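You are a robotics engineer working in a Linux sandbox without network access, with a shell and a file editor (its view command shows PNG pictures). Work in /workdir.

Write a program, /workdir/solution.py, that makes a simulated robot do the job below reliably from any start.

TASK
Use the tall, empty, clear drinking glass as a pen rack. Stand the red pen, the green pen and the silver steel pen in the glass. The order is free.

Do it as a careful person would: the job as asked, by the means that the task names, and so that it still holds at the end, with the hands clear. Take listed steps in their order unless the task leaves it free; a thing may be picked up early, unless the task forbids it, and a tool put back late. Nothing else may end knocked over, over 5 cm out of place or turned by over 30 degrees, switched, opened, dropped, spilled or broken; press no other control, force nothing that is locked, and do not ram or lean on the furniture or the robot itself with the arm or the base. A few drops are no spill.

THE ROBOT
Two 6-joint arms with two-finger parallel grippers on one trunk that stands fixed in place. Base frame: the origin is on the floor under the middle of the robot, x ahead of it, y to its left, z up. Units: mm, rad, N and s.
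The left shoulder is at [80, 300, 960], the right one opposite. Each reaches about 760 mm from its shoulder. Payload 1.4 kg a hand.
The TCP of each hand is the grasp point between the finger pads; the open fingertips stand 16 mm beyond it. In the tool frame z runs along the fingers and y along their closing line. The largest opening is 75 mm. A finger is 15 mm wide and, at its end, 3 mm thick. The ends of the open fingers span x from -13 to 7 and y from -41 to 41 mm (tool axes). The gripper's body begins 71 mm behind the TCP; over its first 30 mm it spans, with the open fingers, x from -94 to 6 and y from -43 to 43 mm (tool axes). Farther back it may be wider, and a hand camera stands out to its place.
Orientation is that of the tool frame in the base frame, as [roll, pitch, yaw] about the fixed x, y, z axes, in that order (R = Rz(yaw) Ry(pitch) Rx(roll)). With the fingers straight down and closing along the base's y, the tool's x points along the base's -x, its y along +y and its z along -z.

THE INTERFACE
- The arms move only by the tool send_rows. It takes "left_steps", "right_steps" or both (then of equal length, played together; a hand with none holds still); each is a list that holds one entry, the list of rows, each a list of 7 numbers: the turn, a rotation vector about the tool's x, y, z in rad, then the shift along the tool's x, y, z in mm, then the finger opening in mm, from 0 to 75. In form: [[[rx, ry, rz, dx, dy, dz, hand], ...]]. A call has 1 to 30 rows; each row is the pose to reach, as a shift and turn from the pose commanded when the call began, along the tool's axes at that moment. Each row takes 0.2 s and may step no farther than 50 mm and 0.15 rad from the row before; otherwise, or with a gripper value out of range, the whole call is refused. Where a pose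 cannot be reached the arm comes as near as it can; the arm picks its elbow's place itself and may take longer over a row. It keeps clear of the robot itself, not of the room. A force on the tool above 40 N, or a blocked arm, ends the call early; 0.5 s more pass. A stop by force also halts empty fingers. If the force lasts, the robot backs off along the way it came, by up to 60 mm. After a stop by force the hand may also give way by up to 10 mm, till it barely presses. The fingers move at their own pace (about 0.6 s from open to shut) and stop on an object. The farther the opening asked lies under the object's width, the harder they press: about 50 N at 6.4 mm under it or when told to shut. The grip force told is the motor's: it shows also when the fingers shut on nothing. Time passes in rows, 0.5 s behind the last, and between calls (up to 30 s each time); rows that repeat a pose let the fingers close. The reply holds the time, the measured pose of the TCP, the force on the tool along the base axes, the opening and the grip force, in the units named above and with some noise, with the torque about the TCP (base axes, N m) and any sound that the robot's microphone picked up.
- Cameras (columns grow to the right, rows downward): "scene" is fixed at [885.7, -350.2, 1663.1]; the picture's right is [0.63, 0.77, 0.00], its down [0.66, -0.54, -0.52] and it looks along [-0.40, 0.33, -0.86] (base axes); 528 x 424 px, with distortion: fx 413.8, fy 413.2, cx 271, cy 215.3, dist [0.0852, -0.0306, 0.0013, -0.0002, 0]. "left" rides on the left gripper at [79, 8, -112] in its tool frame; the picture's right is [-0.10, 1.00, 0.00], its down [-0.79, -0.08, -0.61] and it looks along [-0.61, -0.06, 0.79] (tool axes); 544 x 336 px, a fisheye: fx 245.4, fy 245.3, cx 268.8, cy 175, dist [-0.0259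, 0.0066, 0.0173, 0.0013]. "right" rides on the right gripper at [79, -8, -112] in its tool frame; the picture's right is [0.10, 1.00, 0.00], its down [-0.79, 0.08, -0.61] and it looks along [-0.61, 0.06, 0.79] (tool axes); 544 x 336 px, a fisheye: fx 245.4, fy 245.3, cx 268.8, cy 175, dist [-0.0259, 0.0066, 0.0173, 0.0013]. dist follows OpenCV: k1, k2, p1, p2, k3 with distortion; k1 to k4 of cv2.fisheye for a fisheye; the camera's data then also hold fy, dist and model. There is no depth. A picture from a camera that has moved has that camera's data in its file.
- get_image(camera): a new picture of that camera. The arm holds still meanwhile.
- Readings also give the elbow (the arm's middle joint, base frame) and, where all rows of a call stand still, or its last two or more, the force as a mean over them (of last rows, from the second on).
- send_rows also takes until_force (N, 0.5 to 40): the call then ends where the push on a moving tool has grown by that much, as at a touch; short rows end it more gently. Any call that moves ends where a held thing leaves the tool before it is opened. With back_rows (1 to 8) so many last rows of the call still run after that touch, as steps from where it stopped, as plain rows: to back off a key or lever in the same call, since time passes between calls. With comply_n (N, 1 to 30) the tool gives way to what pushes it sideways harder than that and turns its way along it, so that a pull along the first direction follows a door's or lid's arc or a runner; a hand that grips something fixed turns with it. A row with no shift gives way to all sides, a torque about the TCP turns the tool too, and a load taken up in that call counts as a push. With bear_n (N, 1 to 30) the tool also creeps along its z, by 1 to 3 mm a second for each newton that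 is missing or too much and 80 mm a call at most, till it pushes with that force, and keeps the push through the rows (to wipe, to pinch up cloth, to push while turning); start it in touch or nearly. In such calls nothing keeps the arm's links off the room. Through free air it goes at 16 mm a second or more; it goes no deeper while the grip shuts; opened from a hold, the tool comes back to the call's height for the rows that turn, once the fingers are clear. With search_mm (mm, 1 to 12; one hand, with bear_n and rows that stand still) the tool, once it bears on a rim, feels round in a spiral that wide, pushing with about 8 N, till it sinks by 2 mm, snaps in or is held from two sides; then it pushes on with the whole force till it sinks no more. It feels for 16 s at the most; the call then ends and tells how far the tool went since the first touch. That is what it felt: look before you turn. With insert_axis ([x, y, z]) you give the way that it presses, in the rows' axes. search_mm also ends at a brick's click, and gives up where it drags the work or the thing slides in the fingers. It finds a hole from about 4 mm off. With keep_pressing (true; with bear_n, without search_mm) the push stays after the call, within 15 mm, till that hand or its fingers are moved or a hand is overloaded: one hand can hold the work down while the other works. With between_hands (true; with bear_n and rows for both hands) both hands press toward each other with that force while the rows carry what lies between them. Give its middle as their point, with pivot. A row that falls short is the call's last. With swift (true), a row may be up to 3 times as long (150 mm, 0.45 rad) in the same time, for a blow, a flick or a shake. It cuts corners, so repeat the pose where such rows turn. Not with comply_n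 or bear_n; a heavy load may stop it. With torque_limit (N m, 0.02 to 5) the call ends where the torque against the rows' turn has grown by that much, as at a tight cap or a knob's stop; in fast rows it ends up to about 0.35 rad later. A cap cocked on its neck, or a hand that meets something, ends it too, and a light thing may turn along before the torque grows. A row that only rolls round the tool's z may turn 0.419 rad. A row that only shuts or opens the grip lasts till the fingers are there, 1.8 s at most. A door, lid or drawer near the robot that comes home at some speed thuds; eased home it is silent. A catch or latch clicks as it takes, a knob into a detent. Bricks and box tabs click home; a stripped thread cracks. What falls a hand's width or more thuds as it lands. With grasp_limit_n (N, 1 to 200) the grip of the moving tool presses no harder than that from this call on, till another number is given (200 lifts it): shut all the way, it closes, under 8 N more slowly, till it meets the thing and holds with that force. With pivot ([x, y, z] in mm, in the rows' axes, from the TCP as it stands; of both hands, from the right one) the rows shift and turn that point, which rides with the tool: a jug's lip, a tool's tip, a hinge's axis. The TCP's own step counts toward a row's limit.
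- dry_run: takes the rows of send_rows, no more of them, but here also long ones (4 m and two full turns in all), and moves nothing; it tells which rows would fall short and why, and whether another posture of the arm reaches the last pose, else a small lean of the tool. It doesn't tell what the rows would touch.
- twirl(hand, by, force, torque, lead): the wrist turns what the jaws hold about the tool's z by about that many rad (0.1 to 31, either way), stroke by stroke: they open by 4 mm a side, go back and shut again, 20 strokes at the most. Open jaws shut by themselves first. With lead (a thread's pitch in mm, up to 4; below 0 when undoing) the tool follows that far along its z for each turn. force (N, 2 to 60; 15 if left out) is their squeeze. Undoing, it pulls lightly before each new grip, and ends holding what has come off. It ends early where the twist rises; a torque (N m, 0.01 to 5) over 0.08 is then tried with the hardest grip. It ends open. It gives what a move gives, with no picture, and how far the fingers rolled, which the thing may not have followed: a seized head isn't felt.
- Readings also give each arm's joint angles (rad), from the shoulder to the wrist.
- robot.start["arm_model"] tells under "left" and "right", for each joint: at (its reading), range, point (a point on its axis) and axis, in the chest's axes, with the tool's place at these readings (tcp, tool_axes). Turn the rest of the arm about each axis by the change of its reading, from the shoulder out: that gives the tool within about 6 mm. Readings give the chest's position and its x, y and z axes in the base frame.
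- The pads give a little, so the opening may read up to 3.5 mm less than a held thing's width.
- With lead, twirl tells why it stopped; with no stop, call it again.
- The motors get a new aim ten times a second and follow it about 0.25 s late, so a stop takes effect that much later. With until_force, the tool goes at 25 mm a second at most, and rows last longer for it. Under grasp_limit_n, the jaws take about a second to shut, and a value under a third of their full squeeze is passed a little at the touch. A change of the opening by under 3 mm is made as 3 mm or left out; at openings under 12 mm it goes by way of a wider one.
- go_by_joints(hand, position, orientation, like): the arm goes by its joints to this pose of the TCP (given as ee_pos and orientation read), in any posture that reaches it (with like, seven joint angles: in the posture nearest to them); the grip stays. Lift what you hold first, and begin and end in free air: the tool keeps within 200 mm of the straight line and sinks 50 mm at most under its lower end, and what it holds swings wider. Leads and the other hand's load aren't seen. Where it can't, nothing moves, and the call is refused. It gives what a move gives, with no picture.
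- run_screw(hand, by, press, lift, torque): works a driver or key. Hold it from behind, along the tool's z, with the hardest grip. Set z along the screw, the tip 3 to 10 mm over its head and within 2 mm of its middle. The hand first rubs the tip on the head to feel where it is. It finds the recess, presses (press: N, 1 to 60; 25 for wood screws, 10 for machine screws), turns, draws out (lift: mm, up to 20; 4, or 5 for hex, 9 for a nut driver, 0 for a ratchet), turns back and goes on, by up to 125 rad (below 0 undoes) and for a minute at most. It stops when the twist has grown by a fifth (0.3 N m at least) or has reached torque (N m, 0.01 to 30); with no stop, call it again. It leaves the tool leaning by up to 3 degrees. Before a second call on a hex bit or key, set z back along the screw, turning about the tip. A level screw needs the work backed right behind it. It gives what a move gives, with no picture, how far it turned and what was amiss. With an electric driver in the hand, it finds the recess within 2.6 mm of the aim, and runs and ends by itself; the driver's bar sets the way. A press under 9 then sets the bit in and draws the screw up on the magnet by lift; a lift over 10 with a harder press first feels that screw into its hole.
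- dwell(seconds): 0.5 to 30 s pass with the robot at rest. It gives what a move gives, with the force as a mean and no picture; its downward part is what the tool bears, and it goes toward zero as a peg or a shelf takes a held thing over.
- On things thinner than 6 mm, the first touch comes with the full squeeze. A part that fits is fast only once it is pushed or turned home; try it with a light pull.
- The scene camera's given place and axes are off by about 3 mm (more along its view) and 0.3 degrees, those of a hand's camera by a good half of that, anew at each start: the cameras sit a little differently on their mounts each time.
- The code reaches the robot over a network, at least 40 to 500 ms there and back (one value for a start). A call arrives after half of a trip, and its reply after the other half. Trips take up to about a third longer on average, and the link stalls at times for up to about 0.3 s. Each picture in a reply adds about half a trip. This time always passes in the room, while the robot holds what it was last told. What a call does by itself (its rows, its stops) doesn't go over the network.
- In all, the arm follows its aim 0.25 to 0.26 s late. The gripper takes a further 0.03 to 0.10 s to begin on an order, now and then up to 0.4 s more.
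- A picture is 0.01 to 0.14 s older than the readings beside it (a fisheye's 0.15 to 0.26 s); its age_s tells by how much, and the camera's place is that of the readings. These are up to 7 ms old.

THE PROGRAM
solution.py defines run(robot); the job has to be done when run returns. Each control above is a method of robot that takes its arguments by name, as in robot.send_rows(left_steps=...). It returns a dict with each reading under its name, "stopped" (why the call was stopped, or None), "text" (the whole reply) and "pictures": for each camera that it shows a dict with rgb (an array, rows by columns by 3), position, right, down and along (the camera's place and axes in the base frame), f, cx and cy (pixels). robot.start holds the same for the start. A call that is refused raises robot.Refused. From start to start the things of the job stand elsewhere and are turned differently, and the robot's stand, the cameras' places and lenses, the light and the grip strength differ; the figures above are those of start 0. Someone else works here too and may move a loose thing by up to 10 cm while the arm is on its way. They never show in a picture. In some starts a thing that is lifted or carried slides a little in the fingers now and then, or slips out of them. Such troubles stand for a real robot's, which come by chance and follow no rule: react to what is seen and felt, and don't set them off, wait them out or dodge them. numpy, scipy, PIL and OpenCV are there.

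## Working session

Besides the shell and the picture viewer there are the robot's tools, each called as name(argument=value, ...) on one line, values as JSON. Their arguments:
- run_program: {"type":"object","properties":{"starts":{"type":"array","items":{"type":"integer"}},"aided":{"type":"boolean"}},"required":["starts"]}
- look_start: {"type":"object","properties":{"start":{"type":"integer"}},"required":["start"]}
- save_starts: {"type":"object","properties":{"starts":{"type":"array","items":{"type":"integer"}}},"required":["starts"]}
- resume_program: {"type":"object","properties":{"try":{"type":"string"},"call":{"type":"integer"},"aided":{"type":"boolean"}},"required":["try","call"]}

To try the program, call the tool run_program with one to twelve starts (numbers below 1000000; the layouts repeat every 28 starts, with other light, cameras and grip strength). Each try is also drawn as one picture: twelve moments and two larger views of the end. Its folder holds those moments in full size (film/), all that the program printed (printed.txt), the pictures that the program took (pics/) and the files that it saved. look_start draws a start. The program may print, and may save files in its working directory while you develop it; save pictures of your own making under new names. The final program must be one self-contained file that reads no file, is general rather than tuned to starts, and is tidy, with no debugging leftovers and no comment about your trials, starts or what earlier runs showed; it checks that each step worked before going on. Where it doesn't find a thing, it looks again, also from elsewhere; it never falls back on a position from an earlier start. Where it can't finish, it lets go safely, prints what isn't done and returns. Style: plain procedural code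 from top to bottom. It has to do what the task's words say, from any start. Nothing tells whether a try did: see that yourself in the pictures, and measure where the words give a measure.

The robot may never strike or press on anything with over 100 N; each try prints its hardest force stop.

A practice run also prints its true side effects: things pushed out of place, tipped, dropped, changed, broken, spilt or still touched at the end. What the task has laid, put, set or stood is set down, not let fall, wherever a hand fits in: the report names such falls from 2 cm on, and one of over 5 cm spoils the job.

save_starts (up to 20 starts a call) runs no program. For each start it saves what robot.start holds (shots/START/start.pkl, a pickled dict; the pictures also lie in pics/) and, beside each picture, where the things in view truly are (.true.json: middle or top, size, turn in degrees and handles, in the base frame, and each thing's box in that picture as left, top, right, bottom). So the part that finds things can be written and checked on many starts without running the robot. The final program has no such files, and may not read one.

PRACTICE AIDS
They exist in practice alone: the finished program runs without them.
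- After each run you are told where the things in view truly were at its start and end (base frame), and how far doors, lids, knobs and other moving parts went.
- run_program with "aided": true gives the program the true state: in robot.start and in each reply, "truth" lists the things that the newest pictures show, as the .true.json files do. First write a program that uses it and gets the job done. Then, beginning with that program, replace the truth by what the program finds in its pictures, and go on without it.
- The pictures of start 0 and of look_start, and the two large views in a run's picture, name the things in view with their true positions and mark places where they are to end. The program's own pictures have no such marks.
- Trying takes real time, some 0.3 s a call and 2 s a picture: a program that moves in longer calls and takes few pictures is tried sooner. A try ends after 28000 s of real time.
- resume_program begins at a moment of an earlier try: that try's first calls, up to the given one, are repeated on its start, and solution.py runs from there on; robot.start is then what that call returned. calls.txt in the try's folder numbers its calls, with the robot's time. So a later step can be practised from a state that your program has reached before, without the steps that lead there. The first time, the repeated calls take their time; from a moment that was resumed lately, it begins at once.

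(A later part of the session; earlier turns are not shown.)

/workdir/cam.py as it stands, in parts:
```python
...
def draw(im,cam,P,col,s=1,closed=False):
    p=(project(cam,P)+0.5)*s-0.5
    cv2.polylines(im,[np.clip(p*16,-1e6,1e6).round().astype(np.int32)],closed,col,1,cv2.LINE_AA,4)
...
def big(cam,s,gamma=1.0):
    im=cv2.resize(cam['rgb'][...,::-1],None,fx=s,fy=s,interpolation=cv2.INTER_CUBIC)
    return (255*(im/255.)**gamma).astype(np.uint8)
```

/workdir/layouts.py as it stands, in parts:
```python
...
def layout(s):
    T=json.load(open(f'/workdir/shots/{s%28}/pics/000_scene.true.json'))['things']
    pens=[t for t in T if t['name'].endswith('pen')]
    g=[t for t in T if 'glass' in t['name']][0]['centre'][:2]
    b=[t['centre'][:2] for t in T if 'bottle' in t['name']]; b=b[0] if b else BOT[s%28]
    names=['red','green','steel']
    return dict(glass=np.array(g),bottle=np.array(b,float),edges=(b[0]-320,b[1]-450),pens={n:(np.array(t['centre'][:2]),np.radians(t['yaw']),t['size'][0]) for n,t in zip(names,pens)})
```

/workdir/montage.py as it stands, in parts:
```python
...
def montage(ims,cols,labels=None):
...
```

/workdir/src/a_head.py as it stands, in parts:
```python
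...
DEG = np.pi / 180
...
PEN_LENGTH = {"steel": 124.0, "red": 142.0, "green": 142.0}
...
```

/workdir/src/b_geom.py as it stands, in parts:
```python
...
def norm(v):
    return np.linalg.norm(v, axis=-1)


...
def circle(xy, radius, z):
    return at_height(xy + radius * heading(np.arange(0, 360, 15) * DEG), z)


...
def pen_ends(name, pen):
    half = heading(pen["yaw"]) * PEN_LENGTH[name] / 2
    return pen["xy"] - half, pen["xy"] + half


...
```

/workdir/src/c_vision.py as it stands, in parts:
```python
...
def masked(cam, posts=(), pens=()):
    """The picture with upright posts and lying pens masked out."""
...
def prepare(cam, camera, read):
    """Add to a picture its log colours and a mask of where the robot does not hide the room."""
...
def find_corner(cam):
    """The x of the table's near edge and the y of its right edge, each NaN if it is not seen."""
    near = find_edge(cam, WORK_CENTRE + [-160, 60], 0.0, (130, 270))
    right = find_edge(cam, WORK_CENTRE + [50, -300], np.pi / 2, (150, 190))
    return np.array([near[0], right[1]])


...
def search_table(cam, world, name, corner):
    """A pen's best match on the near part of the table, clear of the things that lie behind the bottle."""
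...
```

```bash
cd /workdir; cat src/e_move.py src/x_dev.py src/t_aided1.py; cat lib.py layouts.py showlog.py
```

```text
# ---------------------------------------------------------------- moving

def tool_pose(rig, hand):
    return pose_in(rig["read"], hand)


def joint_angles(rig, hand):
    return inverse(hand, *tool_pose(rig, hand))[0]


def follow(rig, hand, positions, rotations, **options):
    """Lead the tool through these poses from where it is; tells whether the call was stopped."""
    pos, rot = tool_pose(rig, hand)
    for first in range(0, len(positions), 30):
        ps, rs = positions[first:first + 30], rotations[first:first + 30]
        rows = np.c_[Rotation.from_matrix(rot.T @ rs).as_rotvec(), (ps - pos) @ rot, np.full(len(ps), rig["grip"][hand])]
        rig["read"] = rig["robot"].send_rows(**{hand + "_steps": [rows.tolist()]}, **options)
        trace(rig, hand, 'follow', len(rows), (tool_pose(rig, hand)[0] - ps[-1]).round(1), options)  # DEV
        if rig["read"]["stopped"]:
            return True
        pos, rot = ps[-1], rs[-1]
    return False


def glide(rig, hand, pos, rot, step=15.0, **options):
    """Move the tool along a straight line, in rows of at most this step."""
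    start, start_rot = tool_pose(rig, hand)
    twist = Rotation.from_matrix(start_rot.T @ rot).as_rotvec()
    count = int(max(norm(pos - start) / step, norm(twist) / 0.07)) + 1
    share = np.arange(1, count + 1)[:, None] / count
    return follow(rig, hand, start + share * (pos - start), start_rot @ Rotation.from_rotvec(share * twist).as_matrix(), **options)


def settle(rig, hand, pos, rot, within=2.5):
    """Go to a near pose and take up what the soft joints lag behind."""
    for _ in range(3):
        if norm(tool_pose(rig, hand)[0] - pos) < within:
            break
        if glide(rig, hand, pos, rot):
            raise Setback(f"the {hand} hand was stopped: {rig['read']['stopped']}")


def travel(rig, world, hand, pos, rot):
    """Go to a far pose around whatever stands in the way."""
    goal, room = inverse(hand, pos, rot)
    if room < 0:
        raise Setback(f"out of the {hand} arm's reach")
    other_q = joint_angles(rig, "right" if hand == "left" else "left")
    path = plan_route(world, hand, joint_angles(rig, hand), goal, other_q, rig["held"][hand])
    positions, rotations, _ = forward(hand, path)
    twists = Rotation.from_matrix(np.swapaxes(rotations[:-1], 1, 2) @ rotations[1:]).magnitude()
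    rows = np.r_[0, np.cumsum(np.maximum(norm(np.diff(positions, axis=0)) / 32, twists / 0.11) + 1e-6)]
    share = np.linspace(0, 1, int(rows[-1] * 1.2) + 3)[1:]
    eased = rows[-1] * (share - 0.7 * np.sin(np.pi * share) * np.cos(np.pi * share) / np.pi * 0.5)
    positions, rotations, _ = forward(hand, np.stack([np.interp(eased, rows, joint) for joint in path.T], -1))
    if follow(rig, hand, positions, rotations, **({})):
        raise Setback(f"the {hand} hand was stopped: {rig['read']['stopped']}")


def set_grip(rig, hand, opening, rows=3):
    rig["grip"][hand] = opening
    pos, rot = tool_pose(rig, hand)
    follow(rig, hand, np.array([pos] * rows), np.array([rot] * rows))


def park_pose(hand):
    rot = turn(2, 0.35 * SIDE[hand]) @ turn(1, np.pi - 0.2) @ turn(2, 0.6 * SIDE[hand])
    return np.array([310.0, 400.0 * SIDE[hand], 960.0]), rot


def look(rig, camera):
    reply = rig["robot"].get_image(camera=camera)
    keep(rig, camera, reply)  # DEV
    return reply["pictures"][camera]


import pickle  # DEV
LOG = []  # DEV
TAG = ['']  # DEV


def trace(rig, hand, *what):  # DEV
    r = rig['read']  # DEV
    print('   ', hand[0], 't', r['clock'], *what, 'at', r[hand + '_ee_pos'], 'F', r[hand + '_force'], 'open', r[hand + '_opening'], r[hand + '_gripper_force'], r['stopped'] or '', [l for l in r['text'].split('\n') if 'sound' in l.lower()] or '')  # DEV


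def keep(rig, camera, reply):  # DEV
    LOG.append({'tag': TAG[0], 'camera': camera, 'cam': reply['pictures'][camera], 'truth': reply.get('truth'), 'read': {k: v for k, v in rig['read'].items() if k not in ('pictures', 'text', 'truth')}, 'held': {h: g and dict(g) for h, g in rig['held'].items()}})  # DEV


def tag(t):  # DEV
    TAG[0] = t  # DEV
    print('--', t, len(LOG))  # DEV


def dump():  # DEV
    pickle.dump(LOG, open('log.pkl', 'wb'))  # DEV


def truth_world(rig, world):
    T = rig["robot"].get_image(camera="scene")["truth"]
    for t in T:
        if "glass" in t["name"]:
            world["glass"] = np.array(t["centre"][:2])
        if "bottle" in t["name"]:
            world["bottle"] = np.array(t["centre"][:2])
    pens = [t for t in T if t["name"].endswith("pen")]
    print('truth', [(t['centre'], t['yaw'], t['tilt']) for t in pens], world['glass'])
    if len(pens) == 3:
        world["lying"] = {n: {"xy": np.array(t["centre"][:2]), "yaw": t["yaw"] * DEG} for n, t in zip(["red", "green", "steel"], pens) if t["centre"][2] < 792}


def touch(rig, hand, pos, rot):
    glide(rig, hand, pos - 14 * UP, rot, step=4, until_force=7)
    print('touch dz', (tool_pose(rig, hand)[0] - pos).round(1))


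def pick(rig, world, g):
    hand, name = g["hand"], g["name"]
    pen = world["lying"][name]
    spot = pen["xy"] + heading(g["yaw"]) * (PEN_LENGTH[name] / 2 - g["ahead"])
    pos, rot = grasp_pose(spot, g["yaw"], g["lean"], g["roll"])
    rig["grip"][hand] = OPEN
    travel(rig, world, hand, pos + hover_offset(rot), rot)
    settle(rig, hand, pos + hover_offset(rot), rot)
    tag('hover ' + name); look(rig, hand); look(rig, 'scene')
    glide(rig, hand, pos + 16 * UP, rot)
    tag('low ' + name); look(rig, hand)
    touch(rig, hand, pos, rot)
    tag('touch ' + name); look(rig, hand)
    set_grip(rig, hand, SHUT, 4)
    rig["held"][hand] = g
    tag('shut ' + name); look(rig, hand)
    glide(rig, hand, pos + hover_offset(rot), rot)
    tag('lifted ' + name); look(rig, hand); look(rig, 'scene')
    del world["lying"][name]


def lay(rig, world, g):
    hand, name = g["hand"], g["name"]
    xy, yaw, roll = g["place"]
    pos, rot = grasp_pose(xy + heading(yaw) * (PEN_LENGTH[name] / 2 - g["ahead"]), yaw, g["lean"], roll)
    travel(rig, world, hand, pos + hover_offset(rot), rot)
    settle(rig, hand, pos + hover_offset(rot), rot)
    glide(rig, hand, pos + 16 * UP, rot)
    touch(rig, hand, pos, rot)
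    set_grip(rig, hand, AJAR + 4)
    rig["held"][hand] = None
    glide(rig, hand, pos + hover_offset(rot), rot)
    tag('laid ' + name); look(rig, hand)
    world["lying"][name] = {"xy": xy, "yaw": yaw}


def watch_pose(world, hand, other_yaw):
    best = None
    toward = world["glass"] - BASE[hand][:2]
    yaw, far, dip = combinations(np.arctan2(toward[1], toward[0]) + np.arange(-40, 41, 10) * DEG, np.arange(380, 561, 30), np.array([30, 38, 46]) * DEG)
    rot = turn(2, yaw) @ turn(1, np.pi / 2 + dip + 20 * DEG)
    sight = at_height(heading(yaw) * np.cos(dip)[:, None], -np.sin(dip))
    pos = at_height(world["glass"], RIM + 20) - far[:, None] * sight - rot @ np.array([79, 0, -112.])
    q, room = inverse(hand, pos, rot)
    cost = far * 0.2 - 60 * abs(np.sin(yaw - other_yaw))
    cost[(room < 10) | (clearance(*arm_balls(hand, q), posts_of(world)) < 40)] = np.inf
    i = np.argmin(cost)
    return pos[i], rot[i]


def stand(rig, world, g):
    hand, name = g["hand"], g["name"]
    other = "left" if hand == "right" else "right"
    _, yaw, slant = plan_entry(world, hand, g["lean"], g["ahead"])
    k = len(world["standing"])
    lane = heading(yaw + np.pi / 2) * [0, 15, -15][k] - heading(yaw) * 5
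    tip = at_height(world["glass"] + lane, RIM + 40)
    pos, rot = upright_pose(g["lean"], g["ahead"], tip, yaw, slant)
    travel(rig, world, hand, pos, rot)
    settle(rig, hand, pos, rot)
    rig["grip"][other] = 75
    travel(rig, world, other, *watch_pose(world, other, yaw))
    tag('above ' + name); look(rig, hand); look(rig, other); look(rig, 'scene')
    glide(rig, hand, pos - 90 * UP, rot)
    settle(rig, hand, pos - 90 * UP, rot)
    tag('half ' + name); look(rig, hand); look(rig, other); look(rig, 'scene')
    glide(rig, hand, pos - 125 * UP, rot)
    glide(rig, hand, pos - 150 * UP, rot, step=4, until_force=5)
    print('tip z', tool_pose(rig, hand)[0][2] - pos[2] + tip[2])
    tag('bottom ' + name); look(rig, hand); look(rig, other); look(rig, 'scene')
    set_grip(rig, hand, AJAR + 4)
    rig["held"][hand] = None
    tag('released ' + name); look(rig, hand); look(rig, other); look(rig, 'scene')
    p, _ = tool_pose(rig, hand)
    glide(rig, hand, p - 60 * rot[:, 2] + 30 * UP, rot)
    tag('back ' + name); look(rig, hand); look(rig, other); look(rig, 'scene')
    world["standing"][name] = (at_height(world["glass"], FLOOR), at_height(world["glass"], 925))
    travel(rig, world, other, *park_pose(other))


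def run(robot):
    rig = {"robot": robot, "read": robot.start, "grip": {"left": 75.0, "right": 75.0}, "held": {"left": None, "right": None}}
    world = {"standing": {}, "bottle": None}
    try:
        truth_world(rig, world)
        world["corner"] = world["bottle"] - [320, 450]
        for name in PEN_LENGTH:
            for k in range(3):
                truth_world(rig, world)
                g = plan_standing(world, name)
                if g is None or (g["cost"] > 45 and k == 0):
                    f = plan_fetching(world, name)
                    if f and (g is None or f["cost"] + 20 < g["cost"]):
                        g = f
                print(g)
                other = "left" if g["hand"] == "right" else "right"
                if norm(tool_pose(rig, other)[0] - park_pose(other)[0]) > 30:
                    travel(rig, world, other, *park_pose(other))
                pick(rig, world, g)
                if "place" in g:
                    lay(rig, world, g)
                else:
                    stand(rig, world, g)
                travel(rig, world, g["hand"], *park_pose(g["hand"]))
                if "place" not in g:
                    break
        tag('end'); look(rig, 'scene')
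    finally:
        dump()
import pickle,time,sys,json,glob,os,re
exec(''.join(open('/workdir/src/'+f).read() for f in ['a_head.py','b_geom.py','c_vision.py','d_plan.py']))
from layouts import layout
from montage import montage
from cam import big,draw
np.set_printoptions(suppress=True,precision=2,linewidth=200)
def note(*a): pass
import json,numpy as np
BOT={4:(770,200),12:(720,250),21:(770,250)}
def layout(s):
    T=json.load(open(f'/workdir/shots/{s%28}/pics/000_scene.true.json'))['things']
    pens=[t for t in T if t['name'].endswith('pen')]
    g=[t for t in T if 'glass' in t['name']][0]['centre'][:2]
    b=[t['centre'][:2] for t in T if 'bottle' in t['name']]; b=b[0] if b else BOT[s%28]
    names=['red','green','steel']
    return dict(glass=np.array(g),bottle=np.array(b,float),edges=(b[0]-320,b[1]-450),pens={n:(np.array(t['centre'][:2]),np.radians(t['yaw']),t['size'][0]) for n,t in zip(names,pens)})
import sys,pickle,re
from cam import *; from montage import montage
run,pat,camera=sys.argv[1:4]; cols=int(sys.argv[4]) if len(sys.argv)>4 else 3
L=pickle.load(open(f'runs/{run}/log.pkl','rb'))
sel=[(i,e) for i,e in enumerate(L) if re.search(pat,e['tag']) and re.search(camera,e['camera'])]
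cv2.imwrite('tmp/m1.png',montage([big(e['cam'],1) for i,e in sel],cols,[f"{i} {e['tag']} {e['camera']}" for i,e in sel]))
```

```bash
cd /workdir; cat cam.py montage.py tmp/pentest.py tmp/closetest.py tmp/glasstest.py tmp/plantest.py; ls runs/004_start2 runs/004_start2/film; head -c 9000 runs/004_start2/printed.txt
```

```text
import numpy as np, cv2
def axes(cam): return np.array([cam['right'],cam['down'],cam['along']],float)
def project(cam,P):
    X=(np.asarray(P,float)-cam['position'])@axes(cam).T; k=cam['dist']
    if cam['model']=='fisheye':
        r=np.hypot(X[...,0],X[...,1])+1e-9; t=np.arctan2(r,X[...,2]); t2=np.minimum(t*t,2.5)
        s=t*(1+t2*(k[0]+t2*(k[1]+t2*(k[2]+t2*k[3]))))/r; x,y=X[...,0]*s,X[...,1]*s
    else:
        z=np.maximum(X[...,2],1e-3); a,b=X[...,0]/z,X[...,1]/z; r2=np.minimum(a*a+b*b,1.2); s=1+r2*(k[0]+r2*(k[1]+r2*k[4]))
        x=a*s+2*k[2]*a*b+k[3]*(r2+2*a*a); y=b*s+k[2]*(r2+2*b*b)+2*k[3]*a*b
    return np.stack([cam['cx']+cam['f']*x,cam['cy']+cam['fy']*y],-1)
def rays(cam,px):
    px=np.asarray(px,float); K=np.array([[cam['f'],0,cam['cx']],[0,cam['fy'],cam['cy']],[0,0,1]])
    f=cv2.fisheye.undistortPoints if cam['model']=='fisheye' else cv2.undistortPoints
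    n=f(px.reshape(-1,1,2),K,np.array(cam['dist'],float)).reshape(px.shape)
    d=np.concatenate([n,np.ones(n.shape[:-1]+(1,))],-1)@axes(cam)
    return d/np.linalg.norm(d,axis=-1,keepdims=True)
def on_level(cam,px,z):
    d=rays(cam,px); return cam['position']+d*((z-cam['position'][2])/d[...,2:3])
def draw(im,cam,P,col,s=1,closed=False):
    p=(project(cam,P)+0.5)*s-0.5
    cv2.polylines(im,[np.clip(p*16,-1e6,1e6).round().astype(np.int32)],closed,col,1,cv2.LINE_AA,4)
def circle(c,r,z,n=40):
    t=np.linspace(0,2*np.pi,n); return np.c_[c[0]+r*np.cos(t),c[1]+r*np.sin(t),np.full(n,z)]
def draw_truth(im,cam,things,s=1):
    for t in things:
        if t['name'].endswith('pen'):
            a=np.radians(t['yaw']); u=np.array([np.cos(a),np.sin(a),0])*t['size'][0]/2
            draw(im,cam,np.array(t['centre'])+np.linspace(-1,1,9)[:,None]*u,(0,255,255),s)
        if 'glass' in t['name']:
            draw(im,cam,circle(t['centre'],38,895),(0,255,255),s); draw(im,cam,circle(t['centre'],30,780),(0,255,255),s)
def big(cam,s,gamma=1.0):
    im=cv2.resize(cam['rgb'][...,::-1],None,fx=s,fy=s,interpolation=cv2.INTER_CUBIC)
    return (255*(im/255.)**gamma).astype(np.uint8)
import sys,cv2,numpy as np
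def montage(ims,cols,labels=None):
    h=max(i.shape[0] for i in ims); w=max(i.shape[1] for i in ims)
    rows=(len(ims)+cols-1)//cols
    M=np.zeros((rows*h,cols*w,3),np.uint8)
    for k,i in enumerate(ims):
        if i.ndim==2: i=cv2.cvtColor(i,cv2.COLOR_GRAY2BGR)
        r,c=divmod(k,cols); M[r*h:r*h+i.shape[0],c*w:c*w+i.shape[1]]=i
        if labels: cv2.putText(M,str(labels[k]),(c*w+4,r*h+16),0,0.55,(0,255,255),1,cv2.LINE_AA)
    return M
if __name__=='__main__':
    out=sys.argv[1]; cols=int(sys.argv[2]); fs=sys.argv[3:]
    cv2.imwrite(out,montage([cv2.imread(f) for f in fs],cols,[f[-28:] for f in fs]))
import sys; sys.path.insert(0,'.')
from lib import *
from multiprocessing import Pool
cv2.setNumThreads(1)
def one(s):
    d=pickle.load(open(f'shots/{s}/start.pkl','rb')); L=layout(s); t=time.time()
    cam=prepare(d['pictures']['scene'],'scene',d)
    w=dict(glass=L['glass'],bottle=L['bottle'],corner=np.nan_to_num(np.array([find_edge(cam,np.array([430.,90]),0.,(130,270))[0],find_edge(cam,np.array([640.,-270]),np.pi/2,(150,190))[1]]),nan=-350),standing={})
    P=search_table(cam,w,list(PEN_LENGTH)); t=time.time()-t
    c2=masked(cam,pens=[(n,dict(xy=v[0],yaw=v[1])) for n,v in L['pens'].items()]+list(P.items()))
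    P2=search_table(c2,w,list(PEN_LENGTH))
    return [(s,n,P[n]['xy']-L['pens'][n][0],((P[n]['yaw']-L['pens'][n][1])/DEG+90)%(360 if n!='steel' else 180)-90,P[n]['score'],P2[n]['score'],P2[n]['xy']-L['edges'],t) for n in PEN_LENGTH]
if __name__=='__main__':
    with Pool(2) as p:
        R=sum(p.map(one,range(int(sys.argv[1]),int(sys.argv[2]))),[])
    for n in PEN_LENGTH:
        Q=[r for r in R if r[1]==n]; Q.sort(key=lambda r:r[4]-r[5]-(norm(r[2])>25)-(abs(r[3])>6))
        for r in Q[:9]: print(r[0],n,r[2].round(),'%.0f  %.2f/%.2f'%r[3:6],r[6].round(),'%.1fs'%r[7])
        print(np.percentile([r[4] for r in Q],[0,2,5,25,50,100]),np.percentile([r[5] for r in Q],[0,50,75,95,98,100]),np.percentile([norm(r[2]) for r in Q],[50,90,98,100]))
import sys; sys.path.insert(0,'.')
from lib import *
LOG=pickle.load(open('runs/004_start2/log.pkl','rb')); L=layout(2)
ims=[];lab=[]
for i,e in enumerate(LOG):
    if e['camera']!='scene' and re.match('hover|low|touch',e['tag']):
        n=e['tag'].split()[1]; cam=prepare(e['cam'],e['camera'],e['read']); xy,yaw,_=L['pens'][n]
        t=time.time()
        p=find_pen(cam,n,xy,110,np.arange(0,360,6)*DEG,2.5); p=refine_pen(cam,n,p)
        print(i,e['tag'],p['xy']-xy,(p['yaw']-yaw)/DEG%360,p['score'],time.time()-t)
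        im=big(cam,1); im[cam['clear']==0]=im[cam['clear']==0]//2+np.array([60,0,0],np.uint8)
        for q in pen_ends(n,p): draw(im,cam,circle(q,2,785),(0,255,255),1,True)
        ims.append(im); lab.append(e['tag'])
cv2.imwrite('tmp/m1.png',montage(ims,3,lab))
import sys; sys.path.insert(0,'.')
from lib import *
from multiprocessing import Pool
cv2.setNumThreads(1)
def one(s):
    d=pickle.load(open(f'shots/{s}/start.pkl','rb')); L=layout(s); t=time.time()
    cam=prepare(d['pictures']['scene'],'scene',d)
    g,gs=find_glass(cam,WORK_CENTRE+[60,0],WORK_REACH,find_bottle(cam)[0])
    parts,places=PARTS; near=norm(places-L['glass'])<22; far=norm(places-L['glass'])>45
    W=np.array([0.3,0.4,0.1,0.1,0.1]); sc=W@parts
    i=np.argmax(np.where(near,sc,-9)); j=np.argmax(np.where(far,sc,-9))
    return s,g-L['glass'],sc[i],sc[j],parts[:,i],parts[:,j],places[j]-L['bottle'],time.time()-t
if __name__=='__main__':
    with Pool(2) as p:
        R=p.map(one,range(120))
    R.sort(key=lambda r:r[2]-r[3])
    for r in R[:10]: print('%3d'%r[0],r[1].round(),'%.2f/%.2f'%r[2:4],r[4],r[5],r[6].round(),'%.1f'%r[7])
    print(np.sort([r[2] for r in R])); print(np.sort([r[3] for r in R])); print(np.mean([r[4] for r in R],0),np.mean([r[5] for r in R],0))
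    e=np.array([r[1] for r in R]); print(e.std(0),np.sort(norm(e))[-10:])
import sys; sys.path.insert(0,'.')
from lib import *
from multiprocessing import Pool
def one(s):
    L=layout(s); t=time.time(); out=[]
    w=dict(glass=L['glass'],bottle=L['bottle'],corner=np.array(L['edges'])+[8,3],standing={},fetched=set(),lying={n:dict(xy=v[0],yaw=v[1]) for n,v in L['pens'].items()})
    sc=pickle.load(open(f'shots/{s}/start.pkl','rb'))['pictures']['scene']
    for n in PEN_LENGTH:
        o=n[0]+':'
        for k in range(3):
            g=plan_grasp(w,n)
            if np.isinf(g['cost']): o+=' FAIL'; break
            pen=w['lying'][n]; spot=pen['xy']+heading(g['yaw'])*(PEN_LENGTH[n]/2-g['ahead'])
            pose=grasp_pose(spot,g['yaw'],g['lean'],g['roll']); q,room=inverse(g['hand'],*pose)
            c,r=arm_balls(g['hand'],q); c=c.copy(); gap=min((np.hypot(np.maximum(norm(c[:,:2]-p)-R,0),np.maximum(c[:,2]-T,0))-r).min() for p,R,T in posts_of(w))
            o+=' %s%s l%d r%d c%d g%d'%('F' if g['fetch'] else '',g['hand'][0],round(g['lean']/DEG),round(g['roll']/DEG),g['cost'],gap)
            if g['fetch']:
                c,(pos,rot)=plan_laying(w,g,free_places(w,n)); m=pos+rot@on_held_pen(g['lean'],g['ahead']-PEN_LENGTH[n]/2); d=rot@(on_held_pen(g['lean'],1)-on_held_pen(g['lean'],0))
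                w['lying'][n]=dict(xy=m[:2],yaw=np.arctan2(d[1],d[0])); w['fetched'].add(n)
            else:
                e=plan_entry(w,g['hand'],g['lean'],g['ahead']); tip=on_held_pen(g['lean'],g['ahead'])
                d=e['rot']@(tip-on_held_pen(g['lean'],0))
                above=(at_height(w['glass'],RIM+55)-e['rot']@tip,e['rot'])
                wp=plan_watching(w,OTHER[g['hand']],np.zeros(3),[(pose[0]+hover_offset(pose[1]),pose[1]),above],sc)
                o+=' [way%d s%d lift%d w%s]'%(np.arctan2(*e['way'][::-1])/DEG,round(np.arccos(-unit(d)[2])/DEG),e['lift'],'NONE' if wp is None else int(norm(wp[0]+wp[1]@HAND_CAMERA-at_height(w['glass'],RIM+20))))
                w['standing'][n]=e['way']; del w['lying'][n]; break
        out.append(o.ljust(66))
    return '%2d '%s+'|'.join(out)+'%.0fs'%(time.time()-t)
with Pool(2) as p:
    for o in p.imap(one,range(28)): print(o,flush=True)
runs/004_start2:
calls.txt
film
film.png
log.pkl
pics
printed.txt
solution.py

runs/004_start2/film:
00_0s.png
01_8s.png
02_28s.png
03_35s.png
04_48s.png
05_62s.png
06_77s.png
07_94s.png
08_107s.png
09_121s.png
10_132s.png
11_142s.png
truth [([367.0, 69.0, 785.0], 93.0, 0), ([574.0, -183.0, 785.0], 67.0, 0), ([416.0, -130.0, 785.0], 82.0, 0)] [591.  42.]
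truth [([367.0, 69.0, 785.0], 93.0, 0), ([574.0, -183.0, 785.0], 67.0, 0), ([416.0, -130.0, 785.0], 82.0, 0)] [591.  42.]
{'name': 'steel', 'hand': 'right', 'yaw': np.float64(1.4311699866353502), 'lean': np.float64(0.3490658503988659), 'roll': np.float64(0.0), 'ahead': 102.0, 'cost': np.float64(12.613304318952714)}
    l t 2.5 follow 7 [-0.1 -1.4 -0.8] {} at [309.9, 398.6, 959.2] F [1.7, -0.1, -0.3] open 75.1 0.0  
    r t 7.4 follow 21 [-1.1 -1.4 -2.4] {} at [408.0, -180.7, 839.4] F [0.3, -1.0, 0.5] open 40.0 0.1  
    r t 8.2 follow 1 [-1.  -0.  -2.1] {} at [408.1, -179.3, 839.7] F [0.4, -0.7, -1.8] open 40.0 0.0  
-- hover steel 0
    r t 9.6 follow 2 [6.  0.9 8.1] {} at [415.9, -172.3, 819.0] F [0.0, -1.0, 2.4] open 40.0 0.1  
-- low steel 2
    r t 12.1 follow 10 [-0.6  0.1 19. ] {'until_force': 7} at [409.3, -173.1, 799.9] F [-0.6, -0.2, -0.3] open 40.0 0.1 stopped in row 9 (right hand): the force on the tool changed by as much as was asked; the commanded pose now lies on the row's line, as far along as the tool got 
touch dz [-0.6  0.1  5. ]
-- touch steel 3
    r t 14.1 follow 4 [-0.1  0.5  0. ] {} at [409.2, -172.6, 799.9] F [-1.8, -0.8, 0.3] open 11.1 54.9  
-- shut steel 4
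    r t 15.5 follow 3 [-2.9  0.7 -6.2] {} at [406.2, -178.6, 835.6] F [0.1, 0.0, -3.5] open 11.1 54.8  
-- lifted steel 5
    r t 22.6 follow 30 [-4.9 -1.   6.2] {} at [536.3, 8.9, 1072.9] F [-2.0, -1.6, 0.2] open 11.1 55.5  
    r t 23.9 follow 3 [-6.1 -1.9  5.3] {} at [572.4, 32.0, 1045.9] F [-7.3, -4.6, -2.6] open 11.1 55.0  
    r t 24.7 follow 1 [0.3 1.2 0.4] {} at [578.8, 35.1, 1041.0] F [-4.7, -3.1, -0.8] open 11.1 55.1  
    l t 27.8 follow 12 [ 1.6  4.4 -0.1] {} at [482.4, 209.2, 1069.9] F [-7.1, 1.0, -5.0] open 75.1 0.1  
-- above steel 7
    r t 30.3 follow 7 [ 3.7  3.8 10.1] {} at [582.2, 37.7, 960.7] F [-0.4, -0.3, 2.6] open 11.1 55.2  
    r t 31.1 follow 1 [ 0.6  0.5 -0.7] {} at [579.1, 34.4, 949.9] F [-0.8, 1.2, 1.6] open 11.1 54.8  
-- half steel 10
    r t 32.9 follow 3 [-0.2  0.9  0.3] {} at [578.3, 34.8, 915.9] F [-0.4, -0.1, 2.1] open 11.1 55.0  
    r t 34.9 follow 7 [4.3 1.5 9.8] {'until_force': 5} at [582.8, 35.4, 900.4] F [-0.3, -0.1, 4.6] open 11.1 55.4  
tip z 794.8087884950804
-- bottom steel 13
    r t 37.2 follow 3 [0.4 0.2 0.9] {} at [583.2, 35.6, 901.3] F [0.7, 0.8, 2.5] open 26.2 0.0  
-- released steel 16
    r t 39.6 follow 6 [  0.3  -1.5 -17.8] {} at [536.1, 3.6, 934.0] F [5.4, 3.3, -2.0] open 26.2 0.0  
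-- back steel 19
    l t 43.2 follow 12 [ 0.5 -1.8 -1.6] {} at [310.5, 398.2, 958.4] F [5.5, 0.2, 1.9] open 75.1 0.0  
    r t 48.2 follow 21 [-4.8 -3.2 -0.9] {} at [305.2, -403.2, 959.1] F [3.4, -0.8, 0.5] open 26.2 0.2  
truth [([367.0, 69.0, 785.0], 93.0, 0), ([574.0, -183.0, 785.0], 67.0, 0), ([590.0, 43.0, 844.0], -121.0, 62)] [589.  41.]
{'name': 'red', 'hand': 'left', 'yaw': np.float64(4.76474885794452), 'lean': np.float64(0.3490658503988659), 'roll': np.float64(0.0), 'ahead': 120.0, 'cost': np.float64(12.613304318952714)}
    l t 53.9 follow 23 [4.2 3.7 2.3] {} at [368.1, 131.4, 844.1] F [1.5, 0.9, 0.6] open 40.0 0.1  
    l t 54.7 follow 1 [0.6 0.1 0.6] {} at [364.5, 127.8, 842.4] F [-1.3, 1.2, 0.9] open 40.0 0.1  
-- hover red 22
    l t 56.3 follow 3 [ 0.5 -2.1  1.1] {} at [364.7, 119.4, 812.0] F [1.5, 0.7, 1.9] open 40.0 0.0  
-- low red 24
    l t 58.2 follow 8 [-0.8 -1.5 22.8] {'until_force': 7} at [363.4, 120.0, 803.7] F [0.7, 1.1, -0.1] open 40.0 0.1 stopped in row 5 (left hand): the force on the tool changed by as much as was asked; the commanded pose now lies on the row's line, as far along as the tool got 
touch dz [-0.8 -1.5  8.8]
-- touch red 25
    l t 60.0 follow 4 [-0.1  0.1 -0.1] {} at [363.3, 120.1, 803.6] F [0.2, -0.6, 0.5] open 7.6 55.3  
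-- shut red 26
    l t 61.4 follow 3 [-5.8 -2.3 -6.2] {} at [358.1, 125.4, 835.6] F [-1.8, -1.2, -2.7] open 7.6 55.1  
-- lifted red 27
    l t 68.5 follow 30 [-2.5  2.2 13.2] {} at [574.8, 65.4, 1104.6] F [0.5, 1.3, 3.9] open 7.6 55.3  
    l t 69.5 follow 2 [-0.5  0.7 12.9] {} at [581.7, 61.7, 1071.5] F [4.7, -2.3, 4.6] open 7.6 55.2  
    l t 70.3 follow 1 [ 0.4 -0.2  1.1] {} at [582.6, 60.8, 1059.7] F [2.8, -0.5, 2.2] open 7.6 54.7  
    r t 74.0 follow 15 [ 0.8 -4.6  2.2] {} at [500.0, -138.5, 1072.2] F [-10.5, -0.8, -6.7] open 75.1 0.0  
-- above red 29
    l t 76.6 follow 7 [0.2 0.5 0.9] {} at [582.4, 61.5, 969.5] F [-1.5, 0.8, 3.1] open 7.6 55.3  
-- half red 32
    l t 78.3 follow 3 [ 1.1 -0.6  4.4] {} at [583.3, 60.4, 938.0] F [0.4, -0.1, 2.6] open 7.6 54.5  
    l t 80.7 follow 8 [10.  -3.6 28.7] {'until_force': 5} at [592.2, 57.4, 937.3] F [0.8, 0.8, 0.4] open 7.8 54.6 stopped in row 8 (left hand): the force on the tool changed by as much as was asked; the commanded pose now lies on the row's line, as far along as the tool got 
tip z 813.7087884950804
-- bottom red 35
    l t 82.6 follow 3 [-0.4 -0.1 -0.6] {} at [591.8, 57.3, 936.7] F [-0.7, -0.2, 0.0] open 25.7 0.0  
-- released red 38
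    l t 85.1 follow 6 [ 1.3 -1.3 -2.1] {} at [542.5, 80.8, 985.1] F [5.1, -1.9, -2.0] open 25.7 0.2  
-- back red 41
    r t 89.3 follow 15 [ 1.8  3.1 -1.5] {} at [311.8, -396.9, 958.5] F [3.4, -0.4, 1.6] open 75.1 0.1  
    l t 93.6 follow 18 [ 0.4  1.  -1. ] {} at [310.4, 401.0, 959.0] F [2.1, 0.7, -1.0] open 25.7 0.1  
truth [([602.0, 65.0, 860.0], 6.0, 84), ([574.0, -183.0, 785.0], 67.0, 0), ([594.0, 38.0, 844.0], -135.0, 63)] [589.  42.]
{'name': 'green', 'hand': 'right', 'yaw': np.float64(1.1693705988362009), 'lean': np.float64(0.3490658503988659), 'roll': np.float64(0.0), 'ahead': 120.0, 'cost': np.float64(12.613304318952544)}
    r t 100.1 follow 27 [-2.2 -8.8  4.6] {} at [548.8, -245.9, 846.4] F [-9.6, 0.4, 0.2] open 40.0 0.0  
    r t 100.9 follow 1 [2.  0.9 0.7] {} at [553.0, -236.2, 842.5] F [-10.2, 0.7, 0.5] open 40.0 0.1  
-- hover green 44
    r t 102.5 follow 3 [2.9 1.6 2.9] {} at [556.4, -229.8, 813.8] F [0.6, -0.4, 2.1] open 40.0 0.1  
-- low green 46
    r t 104.8 follow 9 [ 2.7  1.2 18.9] {'until_force': 7} at [556.2, -230.2, 799.8] F [1.1, 0.2, -0.2] open 40.0 0.0 stopped in row 8 (right hand): the force on the tool changed by as much as was asked; the commanded pose now lies on the row's line, as far along as the tool got 
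touch dz [2.7 1.2 4.9]
-- touch green 47
    r t 106.6 follow 4 [-1.   0.2 -0.1] {} at [555.2, -230.0, 799.7] F [-3.3, -0.3, -0.1] open 10.8 54.8  
-- shut green 48
    r t 108.1 follow 3 [ -3.1   1.3 -10.1] {} at [547.9, -235.8, 831.7] F [4.4, -0.4, -3.1] open 10.8 55.1  
-- lifted green 49
    r t 115.2 follow 30 [-0.6  1.1 -4.8] {} at [569.8, 4.0, 1118.9] F [8.5, 4.7, 3.7] open 10.8 54.9  
    r t 117.1 follow 6 [-4.8  0.2 15. ] {} at [579.9, 21.5, 1073.6] F [1.3, 0.9, 2.7] open 10.8 55.0  
    r t 118.1 follow 2 [-0.5  0.4 -1.7] {} at [584.2, 21.7, 1056.9] F [-0.5, 0.0, 2.0] open 10.8 55.5  
    l t 121.3 follow 12 [0.6 1.7 1.7] {} at [479.7, 206.7, 1071.7] F [-9.5, 0.5, -6.6] open 74.5 0.1  
-- above green 51
    r t 123.6 follow 6 [4.9 1.1 2.3] {} at [589.6, 22.4, 970.9] F [2.3, 2.1, 1.7] open 10.8 54.9  
    r t 124.5 follow 1 [ 0.9 -2.1 -8.7] {} at [585.6, 19.2, 959.9] F [5.8, 3.5, 0.3] open 10.8 55.1  
    r t 125.3 follow 1 [-1.   0.2 -9. ] {} at [583.7, 21.5, 959.6] F [4.9, 2.8, -2.5] open 10.8 55.4  
    r t 126.2 follow 1 [-1.9 -0.  -4.1] {} at [582.8, 21.3, 964.5] F [1.6, 0.8, -4.1] open 10.8 54.7  
-- half green 54
    r t 127.9 follow 3 [ 1.1  1.8 22.3] {} at [585.8, 23.1, 955.9] F [-0.3, -0.6, 2.8] open 10.8 55.3  
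    r t 129.1 follow 12 [ 0.2  0.8 36.7] {'until_force': 5} at [584.9, 22.1, 945.3] F [-5.0, -3.1, -2.5] open 10.8 55.4 stopped in row 3 (right hand): the force on the tool changed by as much as was asked; the commanded pose now lies on the row's line, as far along as the tool got 
tip z 821.7087884950804
-- bottom green 57
    r t 131.1 follow 3 [ 0.1 -0.1  0.2] {} at [585.0, 22.0, 945.5] F [-2.4, -2.0, -0.3] open 25.9 0.1  
-- released green 60
    r t 133.4 follow 6 [2.7 3.  0.5] {} at [540.4, -5.6, 996.5] F [4.9, 3.0, -0.2] open 25.9 0.0  
-- back green 63
    l t 137.2 follow 12 [ 0.  -2.7 -0.3] {} at [310.0, 397.3, 959.7] F [-0.3, -1.0, -0.3] open 74.5 0.1  
    r t 142.0 follow 20 [ 1.4 -0.2  5.3] {} at [311.4, -400.2, 965.3] F [-1.5, -0.4, -2.3] open 25.9 0.1  
-- end 66
```

View /workdir/start0/pics/000_scene.png

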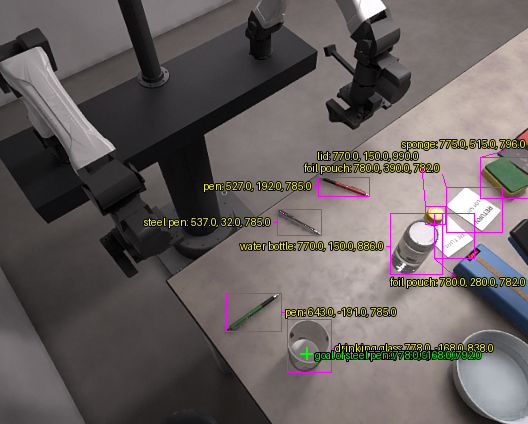

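```bash
cd /workdir; export OMP_NUM_THREADS=1; python showlog.py 004_start2 'above|bottom|back' '.' 3; python -c "
import cv2; im=cv2.imread('tmp/m1.png'); print(im.shape); cv2.imwrite('tmp/m1.png',im[:424*6])"
```

```text
(3816, 1632, 3)
```

View /workdir/tmp/m1.png

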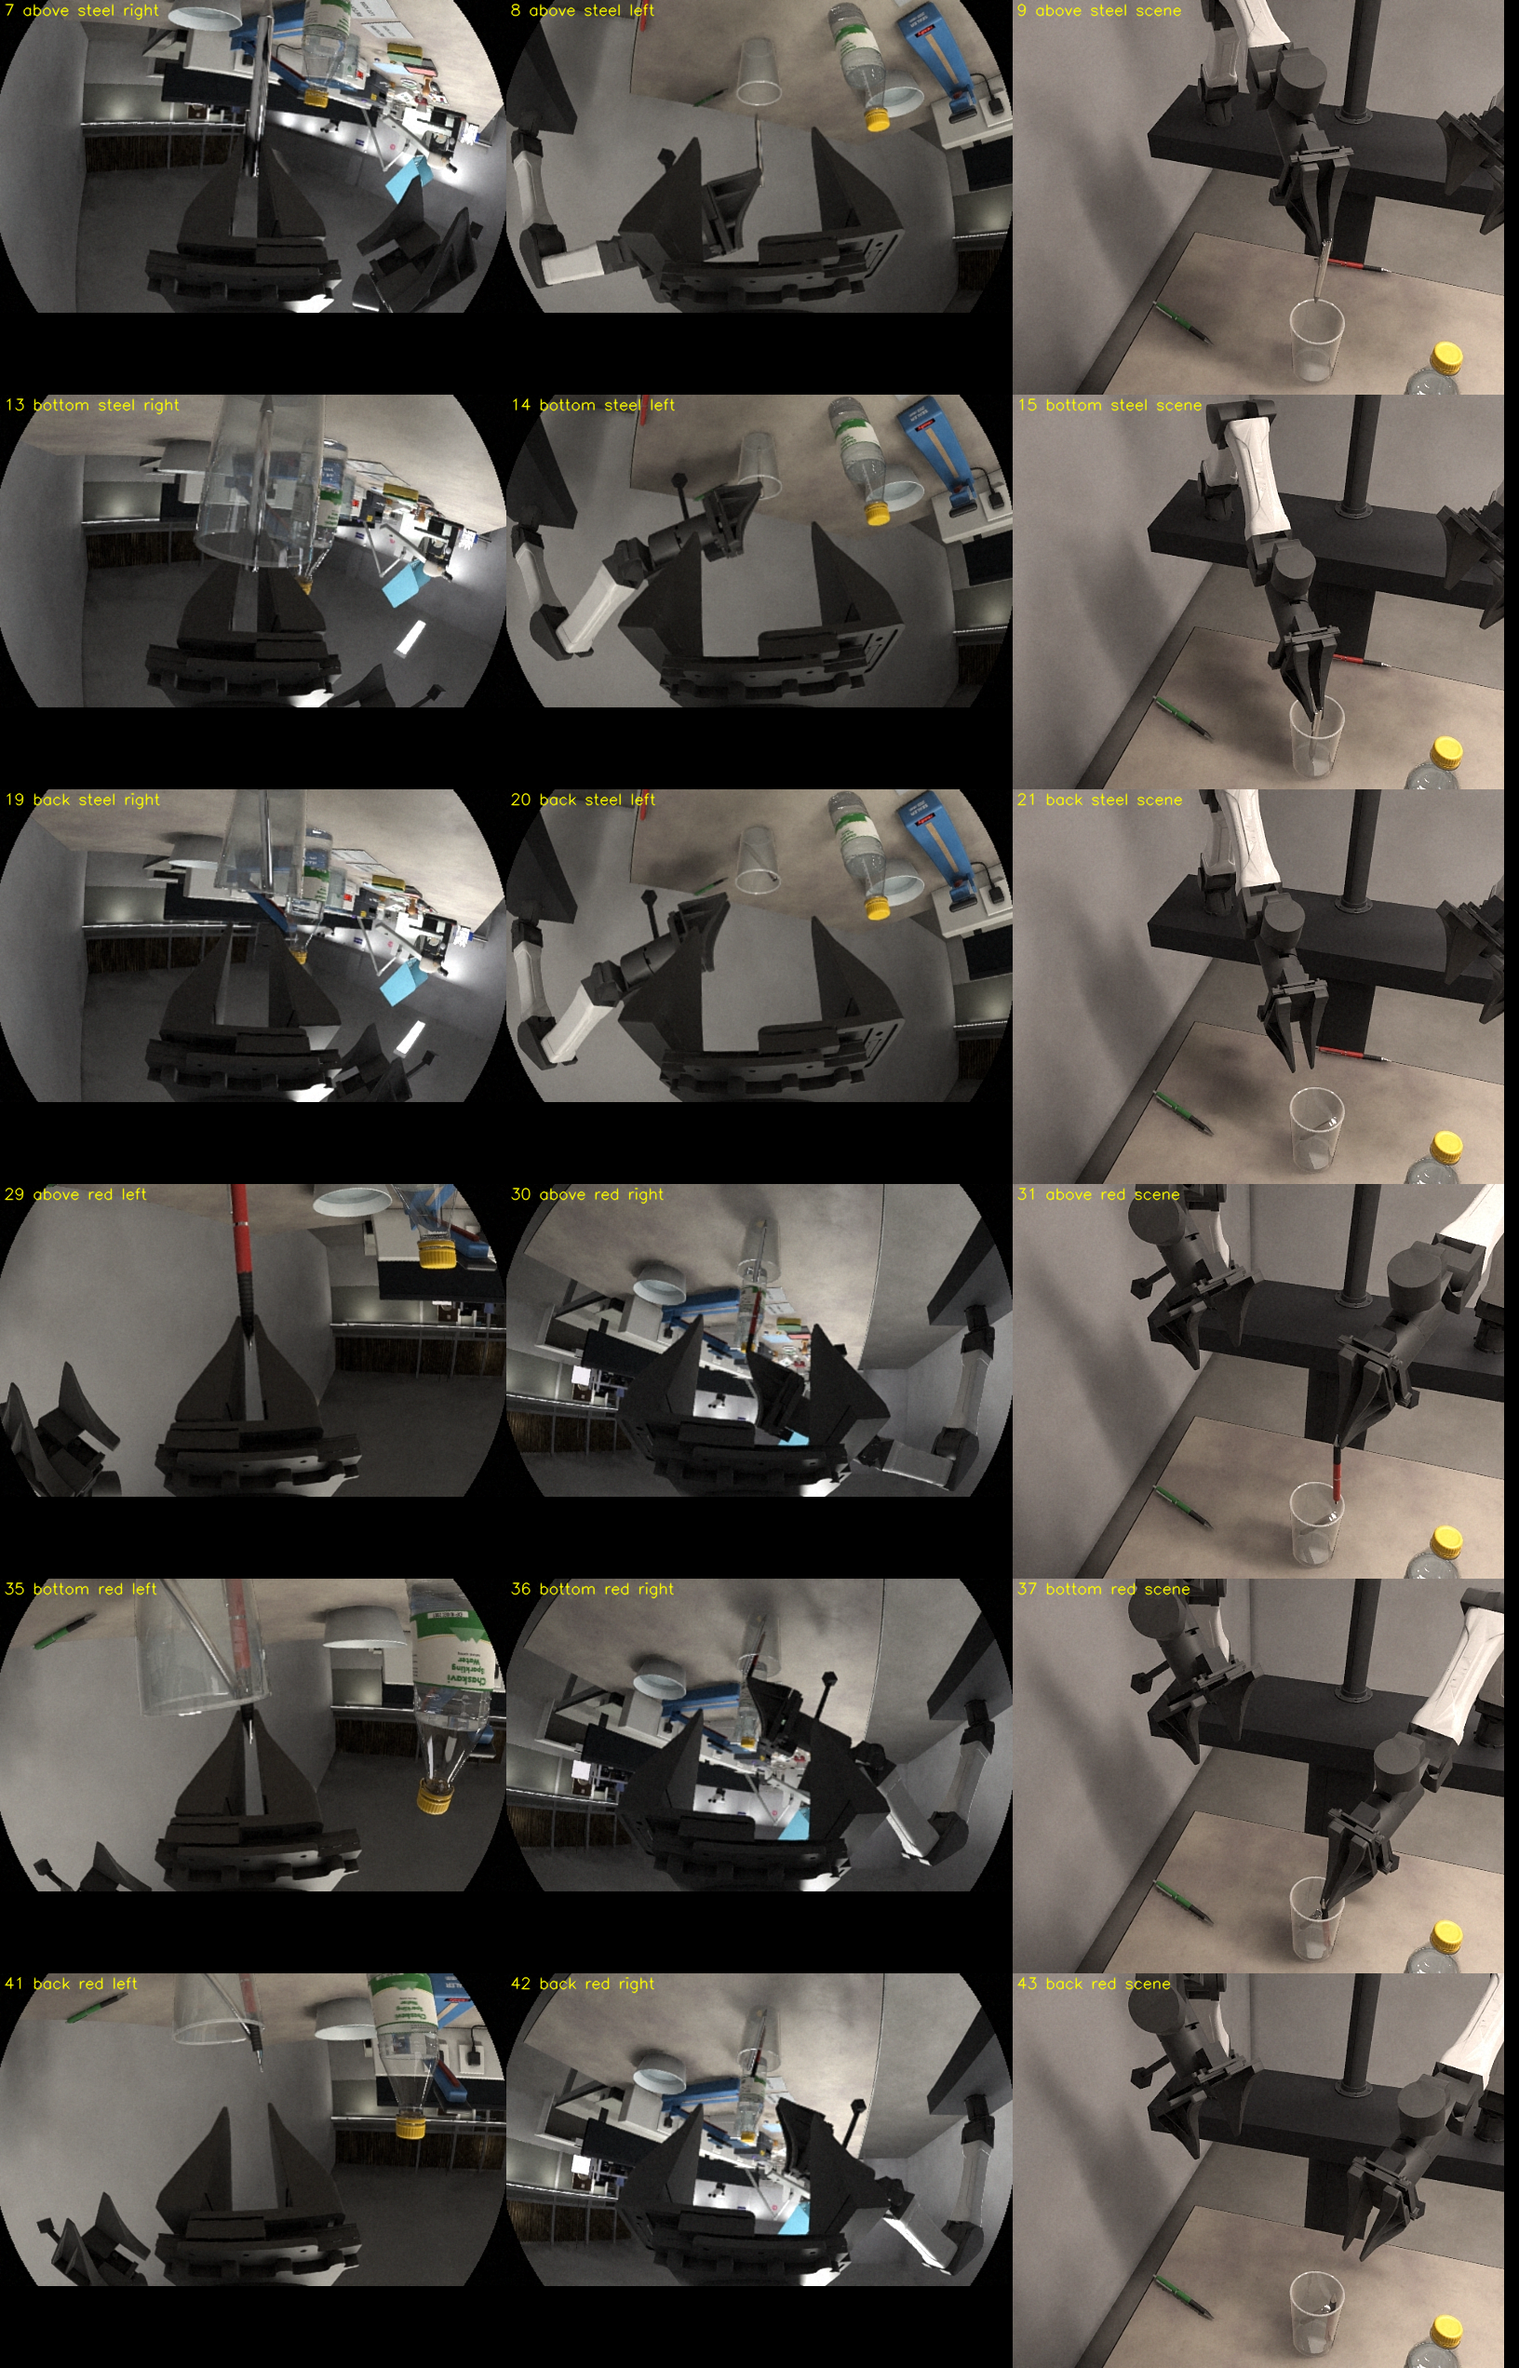

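```bash
cd /workdir; export OMP_NUM_THREADS=1; cat > tmp/pentest.py <<'EOF'
import sys; sys.path.insert(0,'.')
from lib import *
from multiprocessing import Pool
cv2.setNumThreads(1)
def one(s):
    d=pickle.load(open(f'shots/{s}/start.pkl','rb')); L=layout(s); t=time.time()
    cam=prepare(d['pictures']['scene'],'scene',d)
    corner=np.nan_to_num(find_corner(cam),nan=-350)
    w=dict(glass=L['glass'],bottle=L['bottle'],corner=corner,standing={},lying={},doubts={n:[] for n in PEN_LENGTH})
    for n in ('red','green','steel'): w['lying'][n]=search_table(cam,w,n,corner)
    P=w['lying']; t=time.time()-t
    c2=masked(cam,pens=[(n,dict(xy=v[0],yaw=v[1])) for n,v in L['pens'].items()]+list(P.items()))
    P2={n:search_table(c2,w,n,corner) for n in PEN_LENGTH}
    return [(s,n,P[n]['xy']-L['pens'][n][0],((P[n]['yaw']-L['pens'][n][1])/DEG+90)%(360 if n!='steel' else 180)-90,P[n]['score'],P2[n]['score'],P2[n]['xy']-L['edges'],t) for n in PEN_LENGTH]
if __name__=='__main__':
    with Pool(2) as p:
        R=sum(p.map(one,range(int(sys.argv[1]),int(sys.argv[2]))),[])
    for n in PEN_LENGTH:
        Q=[r for r in R if r[1]==n]; Q.sort(key=lambda r:r[4]-r[5]-(norm(r[2])>25)-(abs(r[3])>6))
        for r in Q[:9]: print(r[0],n,r[2].round(),'%.0f  %.2f/%.2f'%r[3:6],r[6].round(),'%.1fs'%r[7])
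        print(np.percentile([r[4] for r in Q],[0,2,5,25,50,100]),np.percentile([r[5] for r in Q],[0,50,75,95,98,100]),np.percentile([norm(r[2]) for r in Q],[50,90,98,100]))
EOF
time python tmp/pentest.py 0 120
```

```text
90 steel [106. 396.] 65  0.78/0.59 [ 63. 384.] 2.3s
91 steel [4. 4.] 7  0.59/0.36 [359. 374.] 2.4s
102 steel [-2.  0.] -7  0.65/0.29 [356. 380.] 2.1s
31 steel [-2. -3.] 1  0.69/0.70 [ 88. 588.] 2.3s
88 steel [9. 6.] -5  0.52/0.47 [230.  75.] 1.8s
97 steel [ 2. -8.] -1  0.60/0.50 [155.  -4.] 2.2s
108 steel [  6. -10.] -1  0.49/0.37 [105. 496.] 2.2s
115 steel [18. -3.] 3  0.38/0.23 [252. 215.] 2.3s
84 steel [-6. -6.] 1  0.84/0.69 [ 56. 660.] 2.3s
[0.38 0.45 0.5  0.63 0.72 0.86] [0.16 0.31 0.36 0.47 0.56 0.7 ] [  7.25  13.66  20.59 409.33]
38 red [-5.  1.] -6  0.70/0.18 [72. -1.] 2.2s
24 red [-0.  5.] -3  0.45/0.17 [242.   2.] 2.2s
33 red [2. 8.] -3  0.50/0.19 [272. 232.] 2.4s
89 red [0. 5.] -3  0.58/0.20 [256. 608.] 2.0s
72 red [  2. -10.] -3  0.61/0.19 [ 28. 570.] 2.3s
114 red [-7. -0.] -4  0.63/0.21 [60.  0.] 2.1s
117 red [-0.  2.] -3  0.61/0.18 [270. 606.] 2.1s
5 red [-8.  9.] -4  0.60/0.17 [70.  6.] 2.3s
11 red [ 2. 12.] -3  0.66/0.20 [102.   8.] 2.4s
[0.45 0.58 0.61 0.73 0.77 0.82] [0.11 0.18 0.19 0.2  0.21 0.22] [ 5.15 10.63 11.7  14.53]
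84 green [-2.  2.] 3  0.30/0.17 [ -8. 156.] 2.3s
79 green [-6. -7.] -4  0.48/0.27 [285. 376.] 2.3s
63 green [  8. -14.] 0  0.49/0.22 [274. 410.] 2.3s
62 green [0. 0.] -3  0.49/0.18 [193. 110.] 2.2s
45 green [-4. -6.] 2  0.50/0.18 [252. 482.] 2.4s
116 green [  8. -16.] -2  0.78/0.40 [334. 380.] 2.1s
88 green [3. 6.] -4  0.55/0.16 [274. 441.] 1.8s
48 green [2. 3.] -3  0.58/0.18 [ 6. 82.] 2.4s
104 green [ 4. -4.] -3  0.59/0.17 [ 4. 66.] 2.3s
[0.3  0.49 0.57 0.74 0.78 0.82] [0.12 0.18 0.19 0.23 0.26 0.4 ] [ 4.96 10.73 15.13 17.67]
real	4m36.513s
user	8m52.475s
sys	0m5.959s
```

```bash
cd /workdir; export OMP_NUM_THREADS=1; cat > tmp/penview.py <<'EOF'
import sys; sys.path.insert(0,'.')
from lib import *
ims=[];lab=[]
for s in map(int,sys.argv[1:]):
    d=pickle.load(open(f'shots/{s}/start.pkl','rb')); L=layout(s)
    cam=prepare(d['pictures']['scene'],'scene',d)
    corner=np.nan_to_num(find_corner(cam),nan=-350)
    w=dict(glass=L['glass'],bottle=L['bottle'],corner=corner,standing={},lying={},doubts={n:[] for n in PEN_LENGTH})
    for n in ('red','green','steel'): w['lying'][n]=search_table(cam,w,n,corner)
    c2=masked(cam,pens=[(n,dict(xy=v[0],yaw=v[1])) for n,v in L['pens'].items()]+list(w['lying'].items()))
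    p2=search_table(c2,w,'steel',corner)
    im=big(cam,1.5)
    for n,p in w['lying'].items():
        for q in pen_ends(n,p): draw(im,cam,circle(q,4,785),(0,255,255),1.5,True)
    for q in pen_ends('steel',p2): draw(im,cam,circle(q,4,785),(255,0,255),1.5,True)
    ims.append(im); lab.append(f"{s} {corner.round()} {L['edges']}")
cv2.imwrite('tmp/m1.png',montage(ims,2,lab))
EOF
python tmp/penview.py 90 31 84 115
```

```text
(no output)
```

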